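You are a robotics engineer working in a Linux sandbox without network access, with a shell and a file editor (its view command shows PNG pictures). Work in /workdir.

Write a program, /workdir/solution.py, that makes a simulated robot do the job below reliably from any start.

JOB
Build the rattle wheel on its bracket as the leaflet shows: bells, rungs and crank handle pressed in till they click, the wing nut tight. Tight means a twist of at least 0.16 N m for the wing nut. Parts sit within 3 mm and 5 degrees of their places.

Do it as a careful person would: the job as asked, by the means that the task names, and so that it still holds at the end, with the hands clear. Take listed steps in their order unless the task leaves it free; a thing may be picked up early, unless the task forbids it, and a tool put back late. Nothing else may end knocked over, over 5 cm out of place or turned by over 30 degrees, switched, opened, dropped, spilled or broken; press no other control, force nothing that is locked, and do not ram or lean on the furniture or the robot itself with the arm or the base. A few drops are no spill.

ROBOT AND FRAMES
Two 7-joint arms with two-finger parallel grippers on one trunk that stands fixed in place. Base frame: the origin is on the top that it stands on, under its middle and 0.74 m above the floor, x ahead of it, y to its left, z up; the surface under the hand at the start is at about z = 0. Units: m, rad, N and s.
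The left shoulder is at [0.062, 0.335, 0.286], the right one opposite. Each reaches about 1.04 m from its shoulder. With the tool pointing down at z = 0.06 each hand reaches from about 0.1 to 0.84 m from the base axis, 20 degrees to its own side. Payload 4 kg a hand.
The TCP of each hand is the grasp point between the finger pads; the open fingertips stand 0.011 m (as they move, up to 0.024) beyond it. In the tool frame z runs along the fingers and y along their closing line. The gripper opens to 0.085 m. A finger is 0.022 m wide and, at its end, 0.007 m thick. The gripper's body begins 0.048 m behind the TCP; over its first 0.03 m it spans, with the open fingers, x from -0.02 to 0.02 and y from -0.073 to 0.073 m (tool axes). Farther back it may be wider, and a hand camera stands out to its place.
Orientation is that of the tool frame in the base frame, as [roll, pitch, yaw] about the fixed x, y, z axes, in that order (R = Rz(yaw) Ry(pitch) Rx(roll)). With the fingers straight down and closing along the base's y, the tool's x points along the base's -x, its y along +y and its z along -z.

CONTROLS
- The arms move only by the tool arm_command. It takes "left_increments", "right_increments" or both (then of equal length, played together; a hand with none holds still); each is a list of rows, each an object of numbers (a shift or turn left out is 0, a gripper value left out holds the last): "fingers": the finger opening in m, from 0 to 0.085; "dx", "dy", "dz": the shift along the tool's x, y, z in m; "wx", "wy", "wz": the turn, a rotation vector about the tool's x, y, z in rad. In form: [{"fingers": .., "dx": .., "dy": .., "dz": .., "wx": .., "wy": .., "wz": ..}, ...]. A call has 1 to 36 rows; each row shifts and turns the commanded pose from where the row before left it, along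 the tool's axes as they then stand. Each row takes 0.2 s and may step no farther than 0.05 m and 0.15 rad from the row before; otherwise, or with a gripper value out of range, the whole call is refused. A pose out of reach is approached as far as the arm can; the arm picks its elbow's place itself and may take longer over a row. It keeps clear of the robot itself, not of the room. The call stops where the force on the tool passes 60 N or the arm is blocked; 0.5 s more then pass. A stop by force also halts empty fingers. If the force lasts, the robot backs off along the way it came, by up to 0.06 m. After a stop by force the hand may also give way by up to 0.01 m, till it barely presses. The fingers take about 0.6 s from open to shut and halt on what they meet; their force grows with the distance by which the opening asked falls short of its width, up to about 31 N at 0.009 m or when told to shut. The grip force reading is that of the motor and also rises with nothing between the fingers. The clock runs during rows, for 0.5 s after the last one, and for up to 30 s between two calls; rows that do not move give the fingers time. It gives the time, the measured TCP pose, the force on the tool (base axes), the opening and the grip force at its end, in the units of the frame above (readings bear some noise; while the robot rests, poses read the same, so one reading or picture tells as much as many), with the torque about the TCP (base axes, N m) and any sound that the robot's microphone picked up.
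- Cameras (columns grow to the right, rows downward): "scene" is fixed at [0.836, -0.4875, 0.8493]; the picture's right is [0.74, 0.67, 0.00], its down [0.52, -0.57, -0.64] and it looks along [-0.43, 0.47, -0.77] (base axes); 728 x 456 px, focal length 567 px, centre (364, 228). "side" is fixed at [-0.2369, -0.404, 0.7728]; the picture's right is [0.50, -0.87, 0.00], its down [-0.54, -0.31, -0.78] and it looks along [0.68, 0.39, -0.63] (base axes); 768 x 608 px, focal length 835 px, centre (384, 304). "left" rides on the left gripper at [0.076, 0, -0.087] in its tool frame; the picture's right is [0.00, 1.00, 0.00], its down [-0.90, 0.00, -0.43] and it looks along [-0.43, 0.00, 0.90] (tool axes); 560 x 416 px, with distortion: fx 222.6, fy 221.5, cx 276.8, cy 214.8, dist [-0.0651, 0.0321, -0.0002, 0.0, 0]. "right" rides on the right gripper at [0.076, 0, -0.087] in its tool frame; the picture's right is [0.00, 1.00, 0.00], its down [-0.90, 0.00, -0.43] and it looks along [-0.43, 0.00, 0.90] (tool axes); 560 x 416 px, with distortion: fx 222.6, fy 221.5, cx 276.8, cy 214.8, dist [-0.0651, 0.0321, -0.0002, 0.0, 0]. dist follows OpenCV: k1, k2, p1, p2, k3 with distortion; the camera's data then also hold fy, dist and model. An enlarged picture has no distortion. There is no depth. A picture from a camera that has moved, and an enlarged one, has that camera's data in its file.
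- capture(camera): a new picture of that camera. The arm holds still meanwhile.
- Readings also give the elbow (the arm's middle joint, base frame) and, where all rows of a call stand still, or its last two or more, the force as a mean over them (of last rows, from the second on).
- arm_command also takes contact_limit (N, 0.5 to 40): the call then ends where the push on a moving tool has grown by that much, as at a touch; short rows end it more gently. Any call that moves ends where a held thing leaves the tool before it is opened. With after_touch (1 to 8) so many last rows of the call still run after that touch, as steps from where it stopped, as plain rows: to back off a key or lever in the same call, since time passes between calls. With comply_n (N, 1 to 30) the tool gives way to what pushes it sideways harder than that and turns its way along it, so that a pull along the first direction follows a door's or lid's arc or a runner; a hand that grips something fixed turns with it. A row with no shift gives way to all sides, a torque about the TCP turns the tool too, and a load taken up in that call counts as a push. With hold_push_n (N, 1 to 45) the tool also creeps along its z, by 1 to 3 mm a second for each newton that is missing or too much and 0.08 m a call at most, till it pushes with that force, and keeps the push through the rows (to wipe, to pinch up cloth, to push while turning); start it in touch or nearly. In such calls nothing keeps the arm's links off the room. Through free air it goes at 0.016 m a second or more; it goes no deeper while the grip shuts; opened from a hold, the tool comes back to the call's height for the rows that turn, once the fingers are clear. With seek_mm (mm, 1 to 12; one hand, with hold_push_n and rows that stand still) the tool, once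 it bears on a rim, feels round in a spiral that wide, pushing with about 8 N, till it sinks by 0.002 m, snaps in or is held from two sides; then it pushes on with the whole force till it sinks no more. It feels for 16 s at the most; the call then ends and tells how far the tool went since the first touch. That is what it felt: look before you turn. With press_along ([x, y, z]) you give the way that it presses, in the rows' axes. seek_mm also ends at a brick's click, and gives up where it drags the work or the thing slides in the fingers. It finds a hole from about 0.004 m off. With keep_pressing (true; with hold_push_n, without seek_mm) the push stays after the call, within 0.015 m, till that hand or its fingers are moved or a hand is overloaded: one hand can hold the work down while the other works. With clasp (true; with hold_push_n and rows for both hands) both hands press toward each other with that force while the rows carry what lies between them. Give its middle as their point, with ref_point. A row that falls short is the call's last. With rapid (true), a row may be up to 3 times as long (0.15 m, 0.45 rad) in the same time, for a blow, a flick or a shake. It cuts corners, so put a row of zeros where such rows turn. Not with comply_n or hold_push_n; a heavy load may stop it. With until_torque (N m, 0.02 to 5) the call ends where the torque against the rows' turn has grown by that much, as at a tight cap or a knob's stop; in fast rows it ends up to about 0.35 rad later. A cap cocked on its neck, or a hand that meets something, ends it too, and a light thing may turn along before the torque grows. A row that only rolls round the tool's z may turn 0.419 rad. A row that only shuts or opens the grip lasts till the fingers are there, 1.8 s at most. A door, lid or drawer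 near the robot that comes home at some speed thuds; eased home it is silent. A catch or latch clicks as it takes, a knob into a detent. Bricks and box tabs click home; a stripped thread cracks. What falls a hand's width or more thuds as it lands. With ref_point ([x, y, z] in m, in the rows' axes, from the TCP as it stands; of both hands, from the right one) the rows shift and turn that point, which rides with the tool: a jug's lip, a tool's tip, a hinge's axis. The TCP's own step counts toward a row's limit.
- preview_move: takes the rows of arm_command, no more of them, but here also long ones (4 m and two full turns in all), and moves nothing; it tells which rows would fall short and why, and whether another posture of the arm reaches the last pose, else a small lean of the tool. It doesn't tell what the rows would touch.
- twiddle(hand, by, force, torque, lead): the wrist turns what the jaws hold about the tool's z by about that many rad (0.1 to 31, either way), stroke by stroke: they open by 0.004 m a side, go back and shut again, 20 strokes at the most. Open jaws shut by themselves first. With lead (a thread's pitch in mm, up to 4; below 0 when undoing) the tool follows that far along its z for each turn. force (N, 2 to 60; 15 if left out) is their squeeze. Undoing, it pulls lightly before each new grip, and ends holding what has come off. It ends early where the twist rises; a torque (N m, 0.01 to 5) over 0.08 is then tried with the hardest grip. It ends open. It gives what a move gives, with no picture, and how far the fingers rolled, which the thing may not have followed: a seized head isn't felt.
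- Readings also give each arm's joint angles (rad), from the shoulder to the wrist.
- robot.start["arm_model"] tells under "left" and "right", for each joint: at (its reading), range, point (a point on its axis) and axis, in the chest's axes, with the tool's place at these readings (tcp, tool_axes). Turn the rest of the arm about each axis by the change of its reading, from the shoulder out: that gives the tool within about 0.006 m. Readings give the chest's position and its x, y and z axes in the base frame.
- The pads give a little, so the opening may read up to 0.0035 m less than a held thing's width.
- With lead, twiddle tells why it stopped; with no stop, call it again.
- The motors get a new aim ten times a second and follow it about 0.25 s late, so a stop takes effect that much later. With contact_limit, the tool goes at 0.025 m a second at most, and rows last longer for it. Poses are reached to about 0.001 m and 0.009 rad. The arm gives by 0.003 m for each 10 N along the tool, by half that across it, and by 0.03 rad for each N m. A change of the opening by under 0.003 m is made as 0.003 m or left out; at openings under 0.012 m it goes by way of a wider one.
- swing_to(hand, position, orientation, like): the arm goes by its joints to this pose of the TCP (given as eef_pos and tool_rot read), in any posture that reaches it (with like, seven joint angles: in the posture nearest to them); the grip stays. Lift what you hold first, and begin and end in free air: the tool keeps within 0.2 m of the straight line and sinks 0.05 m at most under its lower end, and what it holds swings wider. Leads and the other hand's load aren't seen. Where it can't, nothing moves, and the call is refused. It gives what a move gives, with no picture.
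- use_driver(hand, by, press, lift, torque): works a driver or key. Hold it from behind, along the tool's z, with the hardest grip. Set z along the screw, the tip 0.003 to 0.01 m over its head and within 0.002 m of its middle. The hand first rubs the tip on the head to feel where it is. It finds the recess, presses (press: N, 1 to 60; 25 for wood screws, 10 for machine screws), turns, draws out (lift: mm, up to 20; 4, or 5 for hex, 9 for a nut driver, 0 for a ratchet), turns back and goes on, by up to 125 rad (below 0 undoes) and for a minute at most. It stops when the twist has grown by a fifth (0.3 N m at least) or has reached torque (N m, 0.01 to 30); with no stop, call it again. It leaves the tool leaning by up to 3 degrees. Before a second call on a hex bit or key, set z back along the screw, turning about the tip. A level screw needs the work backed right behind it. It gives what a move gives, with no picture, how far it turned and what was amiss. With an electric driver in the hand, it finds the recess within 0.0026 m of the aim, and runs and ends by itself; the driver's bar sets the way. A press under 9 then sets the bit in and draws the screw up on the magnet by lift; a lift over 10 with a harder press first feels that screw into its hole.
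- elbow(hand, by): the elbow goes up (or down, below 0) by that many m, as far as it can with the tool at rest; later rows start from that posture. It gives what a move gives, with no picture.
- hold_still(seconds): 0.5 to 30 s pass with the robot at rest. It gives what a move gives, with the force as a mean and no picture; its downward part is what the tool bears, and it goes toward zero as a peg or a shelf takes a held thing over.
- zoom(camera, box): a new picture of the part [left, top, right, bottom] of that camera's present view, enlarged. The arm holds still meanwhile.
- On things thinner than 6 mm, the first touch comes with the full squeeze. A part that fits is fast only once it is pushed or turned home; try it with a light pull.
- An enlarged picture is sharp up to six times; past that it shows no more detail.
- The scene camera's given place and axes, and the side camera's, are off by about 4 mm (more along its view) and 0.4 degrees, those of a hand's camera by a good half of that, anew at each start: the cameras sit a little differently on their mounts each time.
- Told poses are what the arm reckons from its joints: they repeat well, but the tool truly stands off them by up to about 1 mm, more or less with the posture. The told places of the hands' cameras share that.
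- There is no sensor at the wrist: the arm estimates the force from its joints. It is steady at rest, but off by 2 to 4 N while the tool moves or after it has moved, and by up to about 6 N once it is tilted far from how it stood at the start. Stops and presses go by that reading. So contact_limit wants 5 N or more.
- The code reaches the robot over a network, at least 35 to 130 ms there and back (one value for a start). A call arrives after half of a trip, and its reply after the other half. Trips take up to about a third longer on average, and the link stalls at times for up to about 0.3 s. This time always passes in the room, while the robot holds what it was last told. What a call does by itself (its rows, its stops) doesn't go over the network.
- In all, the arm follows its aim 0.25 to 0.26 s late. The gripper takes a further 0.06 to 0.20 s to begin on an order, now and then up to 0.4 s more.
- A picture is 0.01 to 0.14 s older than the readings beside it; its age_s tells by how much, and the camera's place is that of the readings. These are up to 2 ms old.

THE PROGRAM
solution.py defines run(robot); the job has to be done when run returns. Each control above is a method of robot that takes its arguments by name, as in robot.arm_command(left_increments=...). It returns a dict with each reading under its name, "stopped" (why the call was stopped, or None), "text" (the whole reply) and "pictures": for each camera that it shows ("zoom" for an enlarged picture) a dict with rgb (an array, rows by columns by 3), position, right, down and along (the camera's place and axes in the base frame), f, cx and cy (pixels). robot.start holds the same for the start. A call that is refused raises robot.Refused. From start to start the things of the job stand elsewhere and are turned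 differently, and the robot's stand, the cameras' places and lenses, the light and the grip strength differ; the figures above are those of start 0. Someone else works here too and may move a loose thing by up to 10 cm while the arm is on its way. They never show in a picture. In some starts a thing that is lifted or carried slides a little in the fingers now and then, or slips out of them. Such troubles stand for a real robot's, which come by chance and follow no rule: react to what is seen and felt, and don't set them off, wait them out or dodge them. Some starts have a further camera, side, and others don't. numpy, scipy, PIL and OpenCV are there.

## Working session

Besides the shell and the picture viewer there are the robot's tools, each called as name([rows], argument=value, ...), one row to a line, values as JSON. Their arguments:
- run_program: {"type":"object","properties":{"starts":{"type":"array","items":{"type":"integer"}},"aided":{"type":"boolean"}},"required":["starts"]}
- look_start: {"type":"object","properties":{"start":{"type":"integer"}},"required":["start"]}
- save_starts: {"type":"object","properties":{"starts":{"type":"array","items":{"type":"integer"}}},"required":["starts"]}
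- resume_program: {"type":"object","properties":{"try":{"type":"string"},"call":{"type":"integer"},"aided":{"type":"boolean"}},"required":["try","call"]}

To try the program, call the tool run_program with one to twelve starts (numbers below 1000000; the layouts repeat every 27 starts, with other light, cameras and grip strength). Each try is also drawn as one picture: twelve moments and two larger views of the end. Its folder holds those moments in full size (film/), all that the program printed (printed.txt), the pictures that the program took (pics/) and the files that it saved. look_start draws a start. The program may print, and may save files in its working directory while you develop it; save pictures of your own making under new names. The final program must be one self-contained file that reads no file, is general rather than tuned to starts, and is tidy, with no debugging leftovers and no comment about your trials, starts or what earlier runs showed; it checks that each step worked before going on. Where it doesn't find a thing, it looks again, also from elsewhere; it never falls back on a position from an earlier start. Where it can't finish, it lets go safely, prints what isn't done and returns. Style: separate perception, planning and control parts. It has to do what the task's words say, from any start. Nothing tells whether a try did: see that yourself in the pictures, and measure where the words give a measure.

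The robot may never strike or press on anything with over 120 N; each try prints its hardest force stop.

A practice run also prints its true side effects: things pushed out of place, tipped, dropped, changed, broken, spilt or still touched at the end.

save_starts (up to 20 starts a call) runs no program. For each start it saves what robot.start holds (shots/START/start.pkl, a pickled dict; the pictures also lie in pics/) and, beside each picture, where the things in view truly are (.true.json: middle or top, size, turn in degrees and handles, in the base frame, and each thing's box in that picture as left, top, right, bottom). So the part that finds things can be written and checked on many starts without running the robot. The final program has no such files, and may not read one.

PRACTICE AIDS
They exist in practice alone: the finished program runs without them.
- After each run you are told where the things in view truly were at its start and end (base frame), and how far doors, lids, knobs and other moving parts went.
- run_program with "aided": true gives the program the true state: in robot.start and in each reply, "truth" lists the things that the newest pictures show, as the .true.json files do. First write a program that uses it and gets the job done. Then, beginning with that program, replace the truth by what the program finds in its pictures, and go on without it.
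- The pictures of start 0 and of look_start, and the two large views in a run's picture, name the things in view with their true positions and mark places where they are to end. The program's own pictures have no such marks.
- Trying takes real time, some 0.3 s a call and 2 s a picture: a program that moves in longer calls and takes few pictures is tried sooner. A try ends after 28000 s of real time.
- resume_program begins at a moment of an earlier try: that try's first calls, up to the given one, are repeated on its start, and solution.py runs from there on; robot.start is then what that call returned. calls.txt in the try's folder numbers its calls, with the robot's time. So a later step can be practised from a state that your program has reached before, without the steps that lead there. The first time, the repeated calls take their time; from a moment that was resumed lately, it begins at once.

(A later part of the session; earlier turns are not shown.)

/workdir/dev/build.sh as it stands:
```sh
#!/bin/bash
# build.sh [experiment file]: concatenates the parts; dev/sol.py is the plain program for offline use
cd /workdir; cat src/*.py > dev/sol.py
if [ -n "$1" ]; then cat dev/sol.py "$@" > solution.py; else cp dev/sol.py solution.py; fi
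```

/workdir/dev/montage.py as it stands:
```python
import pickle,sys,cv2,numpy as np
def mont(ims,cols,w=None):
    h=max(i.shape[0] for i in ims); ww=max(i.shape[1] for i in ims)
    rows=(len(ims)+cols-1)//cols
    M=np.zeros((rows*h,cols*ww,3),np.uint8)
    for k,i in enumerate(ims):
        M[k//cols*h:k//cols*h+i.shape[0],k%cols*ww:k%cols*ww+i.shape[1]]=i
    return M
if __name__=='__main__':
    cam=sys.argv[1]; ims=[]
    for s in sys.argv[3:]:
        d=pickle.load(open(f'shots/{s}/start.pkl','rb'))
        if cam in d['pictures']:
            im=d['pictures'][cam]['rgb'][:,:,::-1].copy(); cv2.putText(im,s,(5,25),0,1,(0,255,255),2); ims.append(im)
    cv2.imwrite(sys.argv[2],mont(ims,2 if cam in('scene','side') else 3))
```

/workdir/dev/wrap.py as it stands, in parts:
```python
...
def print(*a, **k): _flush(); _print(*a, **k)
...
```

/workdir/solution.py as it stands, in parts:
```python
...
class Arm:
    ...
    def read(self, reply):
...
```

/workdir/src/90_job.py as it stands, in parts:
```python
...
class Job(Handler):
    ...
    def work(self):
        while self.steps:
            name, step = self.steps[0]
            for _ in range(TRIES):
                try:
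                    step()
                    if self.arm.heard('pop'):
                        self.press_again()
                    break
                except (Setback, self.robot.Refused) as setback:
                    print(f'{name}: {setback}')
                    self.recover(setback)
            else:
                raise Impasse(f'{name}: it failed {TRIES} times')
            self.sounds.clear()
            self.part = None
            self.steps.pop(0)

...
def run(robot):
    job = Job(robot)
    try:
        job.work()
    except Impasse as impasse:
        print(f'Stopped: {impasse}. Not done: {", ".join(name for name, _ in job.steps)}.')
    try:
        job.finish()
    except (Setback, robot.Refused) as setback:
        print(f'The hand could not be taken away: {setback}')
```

```bash
cd /workdir; cat src/60_control.py; grep -n '#' solution.py | grep -v '# ====' | cut -c1-150 | head -120
```

```text
# ======================================================================================
# Control: one arm with its gripper and camera
# ======================================================================================

CLICKS = ('snap', 'click')


class Setback(Exception):
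    """A step did not work; it can be tried again."""


class Slipped(Setback):
    """The held part left the fingers."""


class FellShort(Setback):
    """The arm did not get where it was sent."""


class Impasse(Exception):
    """The job cannot go on."""


def zoom_box(pixel, half_height, size):
    """A box of the picture's own proportions about a pixel, moved to lie inside it."""
    size = np.array(size, float)
    half = np.clip(half_height / size[1], 1 / 12, 1 / 2) * size
    middle = np.clip(pixel, half, size - half)
    return [int(round(value)) for value in np.r_[middle - half, middle + half]]


def frame_of(position, axes):
    """The pose for a position in m and three axes."""
    pose = shift(*np.array(position) * 1000)
    pose[:3, :3] = np.transpose(axes)
    return pose


class Arm:
    """Moves one arm by poses. `aim` follows the pose that the arm was last told; `pose` is the measured one."""

    def __init__(self, robot, side, sounds):
        self.robot, self.side, self.sounds = robot, side, sounds
        start = robot.start
        self.model = model = start['arm_model'][side]
        self.chest = frame_of(start['chest position'], start['chest axes'])
        self.shoulder = apply(self.chest, np.array(model['point'][1]) * 1000)
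        self.senses = np.resize([np.sign(model['axis'][0][2]), 1], 7)  # the arms' joints count as mirror images
        self.lens = {key: start['pictures'][side][key] for key in ('f', 'cx', 'cy')}
        self.picture_size = start['pictures'][side]['rgb'].shape[1::-1]
        self.mount, self.calibrated, self.overview = CAMERA_MOUNT, False, None
        self.held, self.aim_is_sure = None, True
        self.read(start)
        self.aim = self.pose

    def read(self, reply):
        self.pose = shift(*np.array(reply[self.side + '_eef_pos']) * 1000)
        self.pose[:3, :3] = Rotation.from_euler('xyz', reply[self.side + '_tool_rot']).as_matrix()
        self.gap = reply[self.side + '_finger_gap'] * 1000
        self.force = np.array(reply[self.side + '_ft_force'], float)
        self.torque = np.array(reply[self.side + '_torque'], float)
        self.joints = np.array(reply[self.side + '_joint angles'], float)
        self.stopped = reply['stopped']
        self.sounds += [line for line in reply['text'].splitlines() if line.startswith('heard')]

    def heard(self, *words):
        return any(word in sound for sound in self.sounds for word in words)

    def run(self, poses, gap=None, **options):
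        """Plays one row for each pose. Returns whether a touch or a twist ended it early."""
        poses = list(poses)
        while poses:
            batch, poses = poses[:36], poses[36:]
            rows = []
            for before, after in zip([self.aim] + batch, batch):
                step = untwist(inverse(before) @ after) * [1e-3, 1e-3, 1e-3, 1, 1, 1]
                rows.append({key: float(value) for key, value in zip(('dx', 'dy', 'dz', 'wx', 'wy', 'wz'), step)
                             if abs(value) > 1e-7} or {'dz': 0.0})
            if gap is not None:
                rows[0]['fingers'] = min(gap, 85) / 1000
            self.read(self.robot.arm_command(**{self.side + '_increments': rows}, **options))
            self.aim = batch[-1]
            if self.stopped or 'hold_push_n' in options:
                self.aim, self.aim_is_sure = self.pose, False
            if self.held and gap is None and ('left the tool' in (self.stopped or '')
                                              or self.gap < GRIPS[self.held.shape].width / 3):
                raise Slipped(f'the {self.held.shape.name} slipped out of the fingers')
            if self.stopped:
                if options:
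                    return True
                trouble = FellShort if 'blocked' in self.stopped else Setback
                raise trouble(f'the {self.side} arm was stopped: {self.stopped}')
        return False

    def line(self, goal, step, start=None):
        """Poses on the straight way to a goal."""
        start = self.aim if start is None else start
        turn = untwist(inverse(start) @ goal)[3:]
        count = int(max(np.linalg.norm(goal[:3, 3] - start[:3, 3]) / step, np.linalg.norm(turn) / 0.1)) + 1
        return [between(start, goal, 0.0, k / count) for k in range(1, count + 1)]

    def glide(self, poses, gap=None):
        """Runs through free air, and learns from where the arm comes to rest what it is truly told."""
        self.run(list(poses) + [poses[-1]], gap)
        miss = untwist(inverse(self.aim) @ self.pose)
        if np.linalg.norm(miss[:3]) > 12 or np.linalg.norm(miss[3:]) > 0.1:
            self.aim, self.aim_is_sure = self.pose, False
            raise FellShort(f'the {self.side} arm did not get where it was sent')
        self.aim = self.aim @ twist(miss * (0.4 if self.aim_is_sure else 1.0))
        self.aim_is_sure = True

    @property
    def flipped(self):
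        """Whether the wrist is bent the other way than usual."""
        return self.joints[5] < 0

    @property
    def askew(self):
        """Whether the elbow or the wrist has swung so far aside that a joint might run into its stop."""
        return self.flipped or abs(self.joints[2]) > (1.2 if self.joints[1] > 0.1 else 0.6) or abs(self.joints[4]) > 1.9

    def tool_at(self, joints):
        """The tool's pose at these joint angles."""
        model, pose = self.model, self.chest
        for point, axis, turn in zip(np.array(model['point']) * 1000, np.array(model['axis']), joints - model['at']):
            pose = pose @ twist(np.r_[point, axis * turn]) @ shift(*-point)
        return pose @ frame_of(model['tcp'], model['tool_axes'])

    def swing_to(self, goal, joints):
        self.read(self.robot.swing_to(hand=self.side, position=(goal[:3, 3] / 1000).tolist(), like=joints.tolist(),
                                      orientation=Rotation.from_matrix(goal[:3, :3]).as_euler('xyz').tolist()))
        self.aim, self.aim_is_sure = self.pose, False

    def swing(self, goal):
        """Goes by the joints to a pose in free air, in stages if it must, and ends with the elbow up."""
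        joints = posture(self, goal) * self.senses
        try:
            self.swing_to(goal, joints)
        except self.robot.Refused:
            for stage in np.linspace(self.joints, joints, 6)[1:-1]:
                with contextlib.suppress(self.robot.Refused):
                    self.swing_to(self.tool_at(stage), stage)
            self.swing_to(goal, joints)

    def rise_to(self, height):
        """Goes straight up to a height, as far as it can."""
        self.run(self.line(shift(z=max(0, height - self.aim[2, 3])) @ self.aim, 30))
        self.aim, self.aim_is_sure = self.pose, False

    def settle(self, goal):
        """Goes to a nearby pose, and corrects till it stands there."""
        for _ in range(2):
            self.glide(self.line(goal, 15))
            miss = untwist(inverse(goal) @ self.pose)
            if np.linalg.norm((miss[:3] + np.cross(miss[3:], (0, 0, 40)))[:2]) < 0.7:
                break

    def follow(self, way, goal, gap=None):
        """Rises to a way, follows it and comes down on the goal. The fingers close only once they are up."""
        stride, poses = (30 if self.held else 42), []
        if way[0][2, 3] - self.aim[2, 3] > 1:
            first = shift(z=min(16, way[0][2, 3] - self.aim[2, 3])) @ self.aim
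            poses += self.line(first, 8) + self.line(way[0], 22, first) + [way[0]]
            if gap is not None and gap < self.gap - 3:
                self.run(poses)
                poses = []
        last = poses[-1] if poses else self.aim
        for pose, following in zip(way[1:], way[2:] + [None]):
            step = None if following is None else untwist(inverse(last) @ following)
            if step is None or np.linalg.norm(step[:3]) > stride or np.linalg.norm(step[3:]) > 0.148:
                step = untwist(inverse(last) @ pose)
                fits = np.linalg.norm(step[:3]) <= stride and np.linalg.norm(step[3:]) <= 0.148
                poses += [pose] if fits else self.line(pose, stride, last)
                last = pose
        if way[-1][2, 3] - goal[2, 3] > 1:
            poses += [way[-1]] + self.line(goal, 20, way[-1])
        self.glide(poses, gap)

    def nudge(self, *offsets, step=8, **options):
        """Shifts the tool by one offset after the other, along the base's axes."""
        poses = [self.aim]
        for offset in offsets:
            poses += self.line(shift(*offset) @ poses[-1], step, poses[-1])
        return self.run(poses[1:], **options)

    def roll(self, angle, step, **options):
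        """Turns the tool about its own z."""
        count = int(abs(angle) / step) + 1
        return self.run([self.aim @ about('z', angle * k / count) for k in range(1, count + 1)], **options)

    def swivel(self, point, angle):
        """Turns the tool about the vertical through a point; returns that turn as a pose."""
        turns = [shift(*point) @ about('z', each) @ shift(*-point)
                 for each in np.linspace(0, angle, int(abs(angle) / 0.12) + 2)[1:]]
        self.run([turn @ self.aim for turn in turns + turns[-1:]])
        return turns[-1]

    def press(self, force, travel):
        """Pushes down till it clicks, the force is reached or the tool has sunk by `travel`, and eases off.

        Under load the arm creeps outward, so it goes in steps and steers back to keep the push straight.
        """
        start, before, unloaded = self.pose[:3, 3], self.aim, self.force
        inward, level = unit((self.shoulder - start) * (1, 1, 0)), np.array([1.0, 1.0, 0.0])
        for _ in range(20):
            if self.heard(*CLICKS) or self.force[2] > force - 1 or start[2] - self.pose[2, 3] > travel:
                break
            drift = (self.pose[:3, 3] - start - 0.1 * (self.force - unloaded)) * level
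            step = np.clip((force - self.force[2]) / 2.5, 1.5, 4.0)
            self.nudge(step * (0.16 * inward - (0, 0, 1)) - 0.8 * drift, (0, 0, 0))
        self.run(self.line(shift(z=self.pose[2, 3] - start[2]) @ before, 6))

    def rest(self):
        """Reads the force and the twist at rest."""
        self.read(self.robot.hold_still(seconds=0.5))

    def set_gap(self, gap):
        self.run([self.aim], gap)

    def look(self, point, size):
        """A picture of about `size` mm around a point."""
        camera = self.pose @ self.mount
        local = apply(inverse(camera), point)
        ray = local[:2] / max(local[2], 1.0)
        pixel = ray * (1 - 0.05 * min(ray @ ray, 1.0)) * self.lens['f'] + (self.lens['cx'], self.lens['cy'])
        box = zoom_box(pixel, self.lens['f'] * size / 2 / max(local[2], 1.0), self.picture_size)
        picture = self.robot.zoom(camera=self.side, box=box)['pictures']['zoom']
        return View(picture, camera, fingers(self.gap).moved(self.pose))

    def look_wide(self):
        return self.look(apply(self.pose @ self.mount, (0, 0, 300)), 1000)


19:# Geometry
100:        self.items = list(items)  # (pose of the middle, half sizes, is a cylinder)
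228:        self.solids = solids  # lies within the thing
229:        self.hull = hull or solids  # holds the thing
230:        self.level = level  # the height at which most of its edges lie
253:# The things of the job. Each has its origin in the middle of its underside.
258:HOLE_ANGLES = [(30 + 60 * k) * DEG for k in range(6)]  # a disc's x axis runs through its pegs
259:BALL = 18.0  # the height of the middle of a bell's ball
260:CRANK_FROM_EYE = -60 * DEG  # the leaflet's view from above
352:TWO_ENDED = (RUNG, SPACER, WASHER)  # may go on either way up
353:LYING = {BELL: 77 * DEG, CRANK: 83.5 * DEG}  # the lean of a part on its side, where that is no right angle
360:# Where the parts belong: the height on the axle, or (disc, height over its underside, depth of the fit).
364:# What the holder offers, and where.
370:# The gripper, in the tool frame.
399:# Perception: the things' edges are matched to those in the pictures
405:# How far a fit may move a thing, along and about the axes of a frame (mm, rad).
410:CLUTTER = 0.45  # the support that chance edges can give a wrong pose
411:SURE = 0.55  # the support from which a fix is believed
429:        self.claimed = np.zeros(self.image.shape[:2], np.uint8)  # pixels whose edges belong to other things
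731:WOOD_GRAIN = 2.0  # the contrast of the table's figure and of soft shadows
936:        self.astray = False  # it has to be looked for; its pose is where it was last known to be
937:        self.settled = False  # the last search found it where it was thought to be
938:        self.failed = []  # tool poses at which taking it went wrong
939:        self.finds = []  # where searches have found it since it was last held
1029:# Planning: how to hold each part, and the ways between
1032:Grip = namedtuple('Grip', 'width floor')  # floor: how far over the part's underside the fingers end
1036:# Where else a fallen part can be held: (height on its axis, width there).
1039:PAD_SPOTS = [(0, 8), (6, 5), (-6, 5), (0, 4.5), (7, 3), (-7, 3)]  # from the pads' middle line and from their end
1040:ROOM_TO_CLOSE = 12  # the jaws come open by this much more than the part's width
1041:LOOK_BACK = 45  # a part is looked at from this far before its grasp
1045:HOLDER_PLAY = 36  # how far the holder may be drawn aside to get at a fallen part
1046:FIRST_TURN = -60 * DEG  # starts the wing nut on its thread
1047:FORK_GAP, FORK_OPEN, FORK_PLAY = 21, 48, 30 * DEG  # the fingers as a fork that drives the nut by its wings
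1048:FORK_SWING = 105 * DEG  # a stroke runs from this roll to its opposite
1054:# grasp: the tool's pose in the part's frame; gap: the opening that the jaws come with;
1055:# pull: the level shift that frees the part before it is lifted
1541:# Control: one arm with its gripper and camera
1587:        self.senses = np.resize([np.sign(model['axis'][0][2]), 1], 7)  # the arms' joints count as mirror images
1774:# Looking about: the arms take their cameras where something has to be found or measured
1777:THREAD_START = 128.5  # the height at which the wing nut takes the thread
1778:LEVELS = (0, 10, 16, 20, 42, 98)  # the heights of the flat tops that a part may come to lie on
1782:Overview = namedtuple('Overview', 'views poses')  # poses: of all things at that time
1793:        self.overviews = {}  # the last wide pictures, by what took them
1807:    # ---- getting about
1859:    # ---- the large things
1980:    # ---- the wheel
2026:    # ---- loose parts
2123:        clear = 0.6 if shape is NUT else 0.66  # the shiny nut never shows all its edges
2150:# Handling: taking parts, setting them down, and picking up those that have fallen
2156:        self.cleared = []  # spots of the table that something has been taken from
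2157:        self.holder_drawn = False  # the holder has been drawn aside
2158:        self.first_sight = NO_FIX  # the held part in the tool frame, as it showed when it was taken
2328:# The job
2333:FREE_TURNS = 5 * TURN  # how far the nut can be run down briskly before its seat is near
2334:TIGHT = 0.42  # N m, read at rest; leaves room for the reading's error
2349:        self.part = None  # the part that the present step is about
2350:        self.missed_axle = False  # the last try to put a part on the axle came to nothing
2351:        self.run_down = 0.0  # how far the wing nut has been turned on its thread
2412:    # ---- putting parts on the axle
2527:    # ---- turning the wheel
2557:    # ---- pressing parts in
2684:    # ---- the wing nut
```

```bash
cd /workdir; ls runs | head -8; ls runs/001*/pics runs/002*/pics 2>/dev/null | grep -v json | head -40; ls tmp | grep -i -E 'leaf|lf' ; ls *.md notes* 2>/dev/null
```

```text
001_start0
003_start0
004_start0
005_start0
006_start0
007_start0
008_start0
009_start0
runs/001_start0/pics:
000_left.png
000_right.png
000_scene.png
000_side.png
001_zoom.png
002_zoom.png
003_zoom.png
004_zoom.png
005_zoom.png
006_zoom.png
007_zoom.png
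008_zoom.png
009_zoom.png
010_zoom.png
011_zoom.png
012_zoom.png
013_zoom.png
014_zoom.png
015_zoom.png
016_zoom.png
017_zoom.png
018_zoom.png
019_zoom.png
```

```bash
cd /workdir; python - <<'E'
import cv2,numpy as np,glob
fs=sorted(glob.glob('runs/001_start0/pics/*zoom.png'))
ims=[cv2.putText(cv2.resize(cv2.imread(f),(280,190)),f[-12:-9],(4,18),0,0.6,(0,255,255),2) for f in fs]
while len(ims)%5: ims.append(ims[0]*0)
cv2.imwrite('tmp/a.png',np.vstack([np.hstack(ims[i:i+5]) for i in range(0,len(ims),5)]))
E
```

```text
(no output)
```

View /workdir/tmp/a.png

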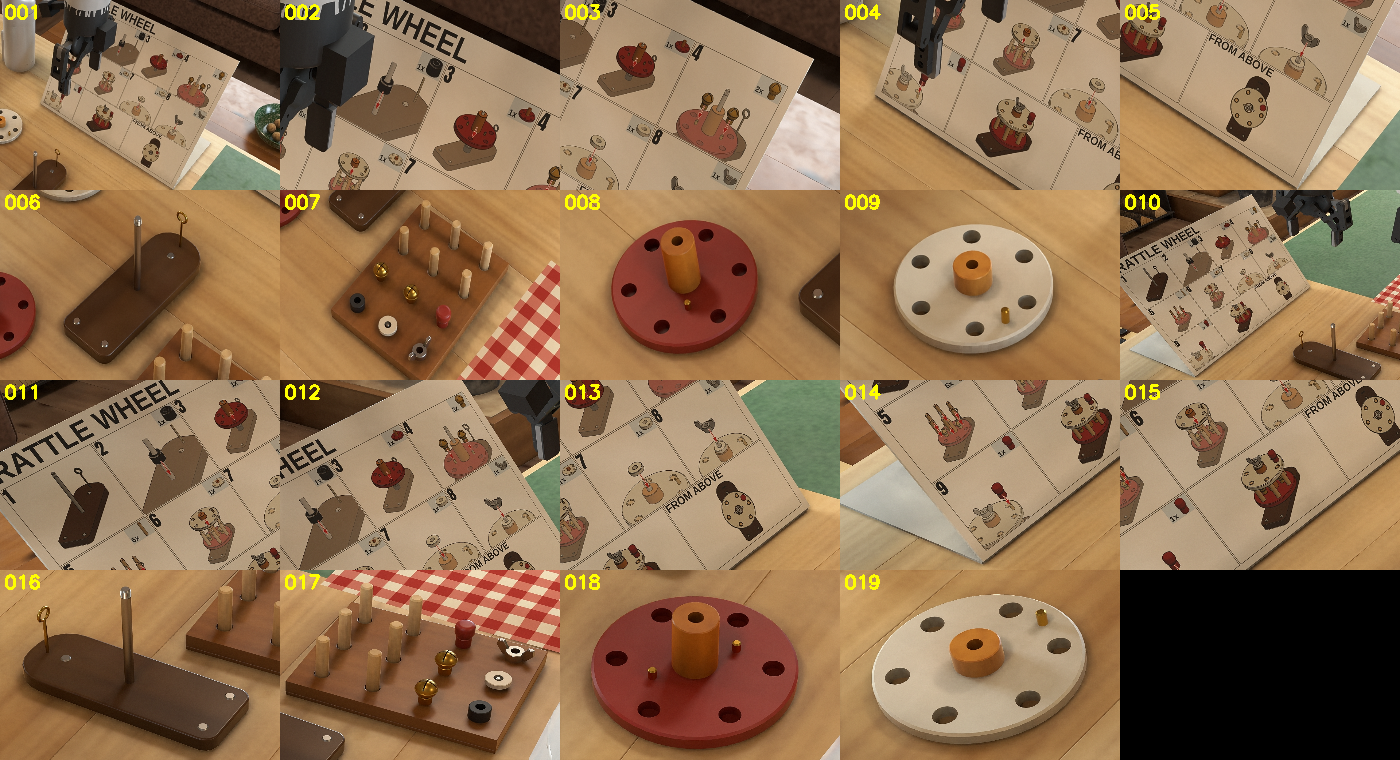

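```bash
cd /workdir; python - <<'E'
p='src/90_job.py'; s=open(p).read()
a="""                except (Setback, self.robot.Refused) as setback:
                    print(f'{name}: {setback}')"""
b="""                except (Setback, self.robot.Refused, np.linalg.LinAlgError) as setback:
                    print(f'{name}: {setback}')"""
assert s.count(a)==1; s=s.replace(a,b)
a="""    except Impasse as impasse:
        print(f'Stopped: {impasse}. Not done: {", ".join(name for name, _ in job.steps)}.')"""
b="""    except Exception as reason:  # whatever ends the work, the hand still has to let go and come away
        print(f'Stopped: {reason}. Not done: {", ".join(name for name, _ in job.steps)}.')"""
assert s.count(a)==1; s=s.replace(a,b)
open(p,'w').write(s)
E
cat > tmp/x.py <<'E'
def experiment(job):
    pass
E
dev/build.sh; diff versions/v57.py solution.py; awk 'length>120' solution.py | wc -l; cp solution.py versions/v61.py
python - <<'E'
import importlib.util, types
sp=importlib.util.spec_from_file_location('s','solution.py'); m=importlib.util.module_from_spec(sp); sp.loader.exec_module(m)
class J:
    steps=[('wing nut tight',None),('crank handle pressed in',None)]
    def __init__(s,r): pass
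    def work(s): raise IndexError('unforeseen')
    def finish(s): print('let go and parked')
m.Job=J; m.run(types.SimpleNamespace(Refused=RuntimeError))
E
```

```text
2369c2369
<                 except (Setback, self.robot.Refused) as setback:
---
>                 except (Setback, self.robot.Refused, np.linalg.LinAlgError) as setback:
2764,2765c2764,2765
<     except Impasse as impasse:
<         print(f'Stopped: {impasse}. Not done: {", ".join(name for name, _ in job.steps)}.')
---
>     except Exception as reason:  # whatever ends the work, the hand still has to let go and come away
>         print(f'Stopped: {reason}. Not done: {", ".join(name for name, _ in job.steps)}.')
0
Stopped: unforeseen. Not done: wing nut tight, crank handle pressed in.
let go and parked
```

run_program(starts=[30001,41237,52480,63719,74955,86193])

```text
start 30001: the program ran to its end; ended at 800 s after 516 calls; force stops 0; side effects: none; picture: runs/061_start30001/film.png
truly, at the start (base frame, m): axle spacer middle [0.608, 0.027, 0.027], turned 96.0 degrees; hub disc middle [0.808, 0.091, 0.029], turned -88.0 degrees; cover disc middle [0.883, -0.093, 0.013], turned 153.0 degrees; nylon washer middle [0.558, 0.022, 0.029], turned 96.0 degrees; spool rung middle [0.617, -0.073, 0.037], turned 96.0 degrees; spool rung middle [0.622, -0.123, 0.037], turned 96.0 degrees; spool rung middle [0.568, -0.078, 0.037], turned 96.0 degrees; spool rung middle [0.572, -0.127, 0.037], turned 96.0 degrees; spool rung middle [0.518, -0.083, 0.037], turned 96.0 degrees; spool rung middle [0.523, -0.132, 0.037], turned 96.0 degrees; brass bell middle [0.612, -0.023, 0.034], turned 96.0 degrees; brass bell middle [0.563, -0.028, 0.034], turned 96.0 degrees; crank handle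 middle [0.513, -0.033, 0.035], turned 96.0 degrees; wing nut middle [0.508, 0.017, 0.03], turned -94.0 degrees; checked napkin middle [0.29, 0.08, 0.001], its own corners [[0.438, 0.23, 0.002], [0.14, 0.23, 0.0], [0.14, -0.07, 0.0], [0.44, -0.07, 0.0]], 100% lying open; parts holder middle [0.565, -0.053, 0.016], turned -174.0 degrees
truly, at the end (base frame, m): axle spacer middle [0.7, -0.014, 0.023], turned 91.0 degrees; hub disc middle [0.7, -0.015, 0.059], turned 0.0 degrees; cover disc middle [0.7, -0.014, 0.101], turned -179.0 degrees; nylon washer middle [0.7, -0.014, 0.117], turned 104.0 degrees; spool rung middle [0.656, -0.015, 0.066], turned 94.0 degrees; spool rung middle [0.679, -0.053, 0.066], turned 88.0 degrees; spool rung middle [0.722, 0.024, 0.066], turned 105.0 degrees; spool rung middle [0.678, 0.023, 0.066], turned 76.0 degrees; spool rung middle [0.723, -0.053, 0.066], turned 85.0 degrees; spool rung middle [0.744, -0.014, 0.066], turned 46.0 degrees; brass bell middle [0.723, -0.001, 0.056], turned -28.0 degrees; brass bell middle [0.678, -0.028, 0.056], turned 29.0 degrees; crank handle middle [0.663, -0.037, 0.113], turned 45.0 degrees; wing nut middle [0.7, -0.015, 0.13], turned -121.0 degrees
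cover disc on the rungs: the fingers did not close on the cover disc

start 41237: the program ran to its end; ended at 636 s after 431 calls; force stops 0; side effects: none; picture: runs/061_start41237/film.png
truly, at the start (base frame, m): axle spacer middle [0.474, -0.119, 0.027], turned -108.0 degrees; hub disc middle [0.189, -0.134, 0.029], turned -103.0 degrees; cover disc middle [0.184, 0.06, 0.013], turned 102.0 degrees; nylon washer middle [0.522, -0.134, 0.029], turned -108.0 degrees; spool rung middle [0.505, -0.024, 0.037], turned -108.0 degrees; spool rung middle [0.52, 0.024, 0.037], turned -108.0 degrees; spool rung middle [0.553, -0.039, 0.037], turned -108.0 degrees; spool rung middle [0.568, 0.009, 0.037], turned -108.0 degrees; spool rung middle [0.6, -0.054, 0.037], turned -108.0 degrees; spool rung middle [0.616, -0.007, 0.037], turned -108.0 degrees; brass bell middle [0.49, -0.071, 0.034], turned -108.0 degrees; brass bell middle [0.537, -0.086, 0.034], turned -108.0 degrees; crank handle middle [0.585, -0.102, 0.035], turned -108.0 degrees; wing nut middle [0.57, -0.149, 0.03], turned 62.0 degrees; rattle wheel leaflet middle [0.528, 0.255, 0.133], turned 18.0 degrees; parts holder middle [0.545, -0.063, 0.016], turned -18.0 degrees
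truly, at the end (base frame, m): axle spacer middle [0.4, 0.015, 0.023], turned -119.0 degrees; hub disc middle [0.4, 0.015, 0.059], turned -178.0 degrees; cover disc middle [0.4, 0.015, 0.101], turned 1.0 degrees; nylon washer middle [0.4, 0.015, 0.117], turned -105.0 degrees; spool rung middle [0.377, 0.052, 0.066], turned 131.0 degrees; spool rung middle [0.423, -0.023, 0.066], turned 139.0 degrees; spool rung middle [0.356, 0.013, 0.066], turned 151.0 degrees; spool rung middle [0.444, 0.016, 0.066], turned 137.0 degrees; spool rung middle [0.379, -0.024, 0.066], turned -161.0 degrees; spool rung middle [0.421, 0.053, 0.066], turned 136.0 degrees; brass bell middle [0.378, 0.001, 0.056], turned -148.0 degrees; brass bell middle [0.422, 0.028, 0.056], turned -149.0 degrees; crank handle middle [0.437, 0.037, 0.113], turned -119.0 degrees; wing nut middle [0.4, 0.015, 0.13], turned 120.0 degrees; rattle wheel leaflet middle [0.528, 0.255, 0.133], turned 18.0 degrees

start 52480: the program ran to its end; ended at 663 s after 442 calls; force stops 0; side effects: none; picture: runs/061_start52480/film.png
truly, at the start (base frame, m): axle spacer middle [0.441, -0.132, 0.027], turned -110.0 degrees; hub disc middle [0.188, -0.038, 0.029], turned 73.0 degrees; cover disc middle [0.278, 0.142, 0.013], turned 11.0 degrees; nylon washer middle [0.488, -0.149, 0.029], turned -110.0 degrees; spool rung middle [0.475, -0.038, 0.037], turned -110.0 degrees; spool rung middle [0.491, 0.009, 0.037], turned -110.0 degrees; spool rung middle [0.522, -0.055, 0.037], turned -110.0 degrees; spool rung middle [0.538, -0.008, 0.037], turned -110.0 degrees; spool rung middle [0.569, -0.072, 0.037], turned -110.0 degrees; spool rung middle [0.586, -0.025, 0.037], turned -110.0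 degrees; brass bell middle [0.458, -0.085, 0.034], turned -110.0 degrees; brass bell middle [0.505, -0.102, 0.034], turned -110.0 degrees; crank handle middle [0.552, -0.119, 0.035], turned -110.0 degrees; wing nut middle [0.535, -0.166, 0.03], turned 60.0 degrees; rattle wheel leaflet middle [0.41, 0.335, 0.133], turned -3.0 degrees; parts holder middle [0.513, -0.078, 0.016], turned -20.0 degrees
truly, at the end (base frame, m): axle spacer middle [0.4, 0.015, 0.023], turned -102.0 degrees; hub disc middle [0.4, 0.015, 0.059], turned 0.0 degrees; cover disc middle [0.4, 0.015, 0.101], turned -1.0 degrees; nylon washer middle [0.4, 0.015, 0.117], turned -77.0 degrees; spool rung middle [0.378, 0.053, 0.066], turned -133.0 degrees; spool rung middle [0.422, -0.024, 0.066], turned -166.0 degrees; spool rung middle [0.444, 0.015, 0.066], turned -145.0 degrees; spool rung middle [0.356, 0.015, 0.066], turned -151.0 degrees; spool rung middle [0.422, 0.053, 0.066], turned -134.0 degrees; spool rung middle [0.378, -0.023, 0.066], turned -151.0 degrees; brass bell middle [0.377, 0.002, 0.056], turned -140.0 degrees; brass bell middle [0.422, 0.028, 0.056], turned -149.0 degrees; crank handle middle [0.438, 0.036, 0.113], turned -91.0 degrees; wing nut middle [0.4, 0.015, 0.13], turned 90.0 degrees; rattle wheel leaflet middle [0.41, 0.335, 0.133], turned -3.0 degrees

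start 63719: the program ran to its end; ended at 614 s after 429 calls; force stops 0; side effects: none; picture: runs/061_start63719/film.png
truly, at the start (base frame, m): axle spacer middle [0.481, -0.099, 0.027], turned -94.0 degrees; hub disc middle [0.22, -0.086, 0.029], turned -89.0 degrees; cover disc middle [0.312, 0.128, 0.013], turned -7.0 degrees; nylon washer middle [0.531, -0.102, 0.029], turned -94.0 degrees; spool rung middle [0.487, 0.0, 0.037], turned -94.0 degrees; spool rung middle [0.49, 0.05, 0.037], turned -94.0 degrees; spool rung middle [0.537, -0.003, 0.037], turned -94.0 degrees; spool rung middle [0.54, 0.047, 0.037], turned -94.0 degrees; spool rung middle [0.587, -0.006, 0.037], turned -94.0 degrees; spool rung middle [0.59, 0.044, 0.037], turned -94.0 degrees; brass bell middle [0.484, -0.049, 0.034], turned -94.0 degrees; brass bell middle [0.534, -0.053, 0.034], turned -94.0 degrees; crank handle middle [0.584, -0.056, 0.035], turned -94.0 degrees; wing nut middle [0.581, -0.106, 0.03], turned 76.0 degrees; rattle wheel leaflet middle [0.432, 0.316, 0.133], turned 3.0 degrees; parts holder middle [0.535, -0.028, 0.016], turned -4.0 degrees
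truly, at the end (base frame, m): axle spacer middle [0.4, 0.015, 0.023], turned -60.0 degrees; hub disc middle [0.4, 0.015, 0.059], turned 0.0 degrees; cover disc middle [0.4, 0.015, 0.101], turned 0.0 degrees; nylon washer middle [0.4, 0.015, 0.117], turned -75.0 degrees; spool rung middle [0.378, 0.053, 0.066], turned 15.0 degrees; spool rung middle [0.421, -0.024, 0.066], turned 15.0 degrees; spool rung middle [0.444, 0.014, 0.066], turned 11.0 degrees; spool rung middle [0.377, -0.023, 0.066], turned 32.0 degrees; spool rung middle [0.422, 0.053, 0.066], turned 28.0 degrees; spool rung middle [0.356, 0.015, 0.066], turned 31.0 degrees; brass bell middle [0.422, 0.027, 0.056], turned 39.0 degrees; brass bell middle [0.377, 0.002, 0.056], turned 32.0 degrees; crank handle middle [0.438, 0.037, 0.113], turned -90.0 degrees; wing nut middle [0.4, 0.015, 0.13], turned 90.0 degrees; rattle wheel leaflet middle [0.432, 0.316, 0.133], turned 3.0 degrees

start 74955: the program ran to its end; ended at 699 s after 484 calls; force stops 0; side effects: none; picture: runs/061_start74955/film.png
truly, at the start (base frame, m): axle spacer middle [0.422, -0.147, 0.027], turned -95.0 degrees; hub disc middle [0.192, -0.135, 0.029], turned 134.0 degrees; cover disc middle [0.117, 0.162, 0.013], turned 117.0 degrees; nylon washer middle [0.472, -0.152, 0.029], turned -95.0 degrees; spool rung middle [0.431, -0.048, 0.037], turned -95.0 degrees; spool rung middle [0.436, 0.002, 0.037], turned -95.0 degrees; spool rung middle [0.481, -0.052, 0.037], turned -95.0 degrees; spool rung middle [0.486, -0.003, 0.037], turned -95.0 degrees; spool rung middle [0.531, -0.057, 0.037], turned -95.0 degrees; spool rung middle [0.535, -0.007, 0.037], turned -95.0 degrees; brass bell middle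 [0.427, -0.098, 0.034], turned -95.0 degrees; brass bell middle [0.477, -0.102, 0.034], turned -95.0 degrees; crank handle middle [0.526, -0.107, 0.035], turned -95.0 degrees; wing nut middle [0.522, -0.157, 0.03], turned 75.0 degrees; rattle wheel leaflet middle [0.479, 0.247, 0.133], turned 3.0 degrees; parts holder middle [0.479, -0.077, 0.016], turned -5.0 degrees
truly, at the end (base frame, m): axle spacer middle [0.35, -0.035, 0.023], turned -111.0 degrees; hub disc middle [0.35, -0.035, 0.059], turned 1.0 degrees; cover disc middle [0.35, -0.035, 0.101], turned 0.0 degrees; nylon washer middle [0.35, -0.035, 0.117], turned -45.0 degrees; spool rung middle [0.327, 0.003, 0.066], turned 119.0 degrees; spool rung middle [0.372, -0.073, 0.066], turned 136.0 degrees; spool rung middle [0.328, -0.074, 0.066], turned 103.0 degrees; spool rung middle [0.394, -0.035, 0.066], turned 154.0 degrees; spool rung middle [0.371, 0.003, 0.066], turned 104.0 degrees; spool rung middle [0.306, -0.036, 0.066], turned 149.0 degrees; brass bell middle [0.372, -0.022, 0.056], turned 47.0 degrees; brass bell middle [0.327, -0.048, 0.056], turned 30.0 degrees; crank handle middle [0.388, -0.013, 0.113], turned -137.0 degrees; wing nut middle [0.35, -0.035, 0.13], turned 90.0 degrees; rattle wheel leaflet middle [0.479, 0.247, 0.133], turned 3.0 degrees
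hub disc on the axle: the hub disc slipped out of the fingers

start 86193: the program ran to its end; ended at 741 s after 458 calls; force stops 0; side effects: none; picture: runs/061_start86193/film.png
truly, at the start (base frame, m): axle spacer middle [0.482, -0.055, 0.027], turned -95.0 degrees; hub disc middle [0.313, -0.111, 0.029], turned -69.0 degrees; cover disc middle [0.192, 0.079, 0.013], turned -2.0 degrees; nylon washer middle [0.532, -0.06, 0.029], turned -95.0 degrees; spool rung middle [0.492, 0.044, 0.037], turned -95.0 degrees; spool rung middle [0.496, 0.094, 0.037], turned -95.0 degrees; spool rung middle [0.541, 0.04, 0.037], turned -95.0 degrees; spool rung middle [0.546, 0.089, 0.037], turned -95.0 degrees; spool rung middle [0.591, 0.035, 0.037], turned -95.0 degrees; spool rung middle [0.596, 0.085, 0.037], turned -95.0 degrees; brass bell middle [0.487, -0.005, 0.034], turned -95.0 degrees; brass bell middle [0.537, -0.01, 0.034], turned -95.0 degrees; crank handle middle [0.587, -0.015, 0.035], turned -95.0 degrees; wing nut middle [0.582, -0.065, 0.03], turned 75.0 degrees; rattle wheel leaflet middle [0.445, 0.303, 0.133], turned 2.0 degrees; parts holder middle [0.539, 0.015, 0.016], turned -5.0 degrees
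truly, at the end (base frame, m): axle spacer middle [0.4, 0.015, 0.023], turned -111.0 degrees; hub disc middle [0.4, 0.015, 0.059], turned -179.0 degrees; cover disc middle [0.4, 0.015, 0.101], turned 0.0 degrees; nylon washer middle [0.4, 0.015, 0.117], turned -90.0 degrees; spool rung middle [0.377, 0.052, 0.066], turned 121.0 degrees; spool rung middle [0.422, -0.023, 0.066], turned 137.0 degrees; spool rung middle [0.356, 0.014, 0.066], turned 151.0 degrees; spool rung middle [0.444, 0.016, 0.066], turned 137.0 degrees; spool rung middle [0.421, 0.053, 0.066], turned 88.0 degrees; spool rung middle [0.378, -0.024, 0.066], turned 138.0 degrees; brass bell middle [0.422, 0.028, 0.056], turned 91.0 degrees; brass bell middle [0.377, 0.001, 0.056], turned -147.0 degrees; crank handle middle [0.438, 0.037, 0.113], turned -59.0 degrees; wing nut middle [0.4, 0.015, 0.13], turned 120.0 degrees; rattle wheel leaflet middle [0.445, 0.303, 0.133], turned 2.0 degrees
wing nut tight: the wing nut slipped out of the fingers
```

```bash
cd /workdir; md5sum solution.py versions/v61.py; cat dev/p.py | head -20; awk '$2>395 && $2<560' runs/061_start30001/calls.txt | awk '{printf "%s:%s:%s ", $1,int($2),substr($4,1,4)}'
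```

```text
c44356ad695062a30ee7b66657c6dcb9  solution.py
c44356ad695062a30ee7b66657c6dcb9  versions/v61.py
"p.py run cols scale call... : montage of a run's pictures by call number"
import sys,glob,cv2,os
sys.path.insert(0,'/workdir/dev')
from montage import mont
run,cols,sc=sys.argv[1],int(sys.argv[2]),float(sys.argv[3]); ims=[]
F=sorted((f for f in glob.glob(f'/workdir/runs/{run}/pics/*.png') if not os.path.basename(f).startswith('000_')),key=lambda f:int(os.path.basename(f).split('_')[0]))
C=[l.split()[0] for l in open(f'/workdir/runs/{run}/calls.txt') if l.split()[-1] in('zoom','capture')]
for c in sys.argv[4:]:
    im=cv2.resize(cv2.imread(F[C.index(c)]),None,fx=sc,fy=sc,interpolation=cv2.INTER_AREA); cv2.putText(im,c,(3,14),0,0.5,(0,255,255),1); ims.append(im)
cv2.imwrite('/workdir/tmp/a.png',mont(ims,cols))
268:396:arm_ 269:397:arm_ 270:398:arm_ 271:399:arm_ 272:400:arm_ 273:401:arm_ 274:402:arm_ 275:407:arm_ 276:407:zoom 277:407:zoom 278:410:arm_ 279:410:zoom 280:412:arm_ 281:413:arm_ 282:414:arm_ 283:415:zoom 284:420:arm_ 285:420:zoom 286:420:zoom 287:421:arm_ 288:423:arm_ 289:424:arm_ 290:425:arm_ 291:426:arm_ 292:427:arm_ 293:428:arm_ 294:429:arm_ 295:431:arm_ 296:432:arm_ 297:434:arm_ 298:434:zoom 299:435:arm_ 300:436:arm_ 301:437:arm_ 302:438:arm_ 303:439:arm_ 304:440:arm_ 305:442:arm_ 306:446:arm_ 307:446:zoom 308:446:capt 309:446:capt 310:447:zoom 311:450:arm_ 312:451:zoom 313:453:arm_ 314:453:zoom 315:454:capt 316:454:capt 317:455:zoom 318:459:arm_ 319:459:zoom 320:460:arm_ 321:461:zoom 322:462:arm_ 323:464:arm_ 324:465:arm_ 325:466:arm_ 326:467:arm_ 327:470:arm_ 328:473:arm_ 329:474:zoom 330:474:zoom 331:474:capt 332:474:capt 333:479:arm_ 334:480:zoom 335:481:arm_ 336:481:zoom 337:487:arm_ 338:487:zoom 339:488:zoom 340:491:arm_ 341:493:arm_ 342:494:arm_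 343:496:arm_ 344:497:arm_ 345:498:arm_ 346:498:zoom 347:501:arm_ 348:501:zoom 349:504:arm_ 350:505:zoom 351:505:zoom 352:510:arm_ 353:510:zoom 354:512:arm_ 355:514:arm_ 356:515:arm_ 357:515:zoom 358:520:arm_ 359:520:zoom 360:521:arm_ 361:522:arm_ 362:522:zoom 363:523:arm_ 364:526:arm_ 365:527:arm_ 366:527:zoom 367:528:arm_ 368:531:arm_ 369:533:arm_ 370:533:zoom 371:534:arm_ 372:536:arm_ 373:537:arm_ 374:537:zoom 375:538:arm_ 376:539:arm_ 377:541:arm_ 378:545:arm_ 379:545:zoom 380:548:arm_ 381:549:zoom 382:549:zoom 383:552:arm_ 384:552:zoom 385:554:arm_ 386:555:arm_ 387:556:arm_ 388:559:arm_ 
```

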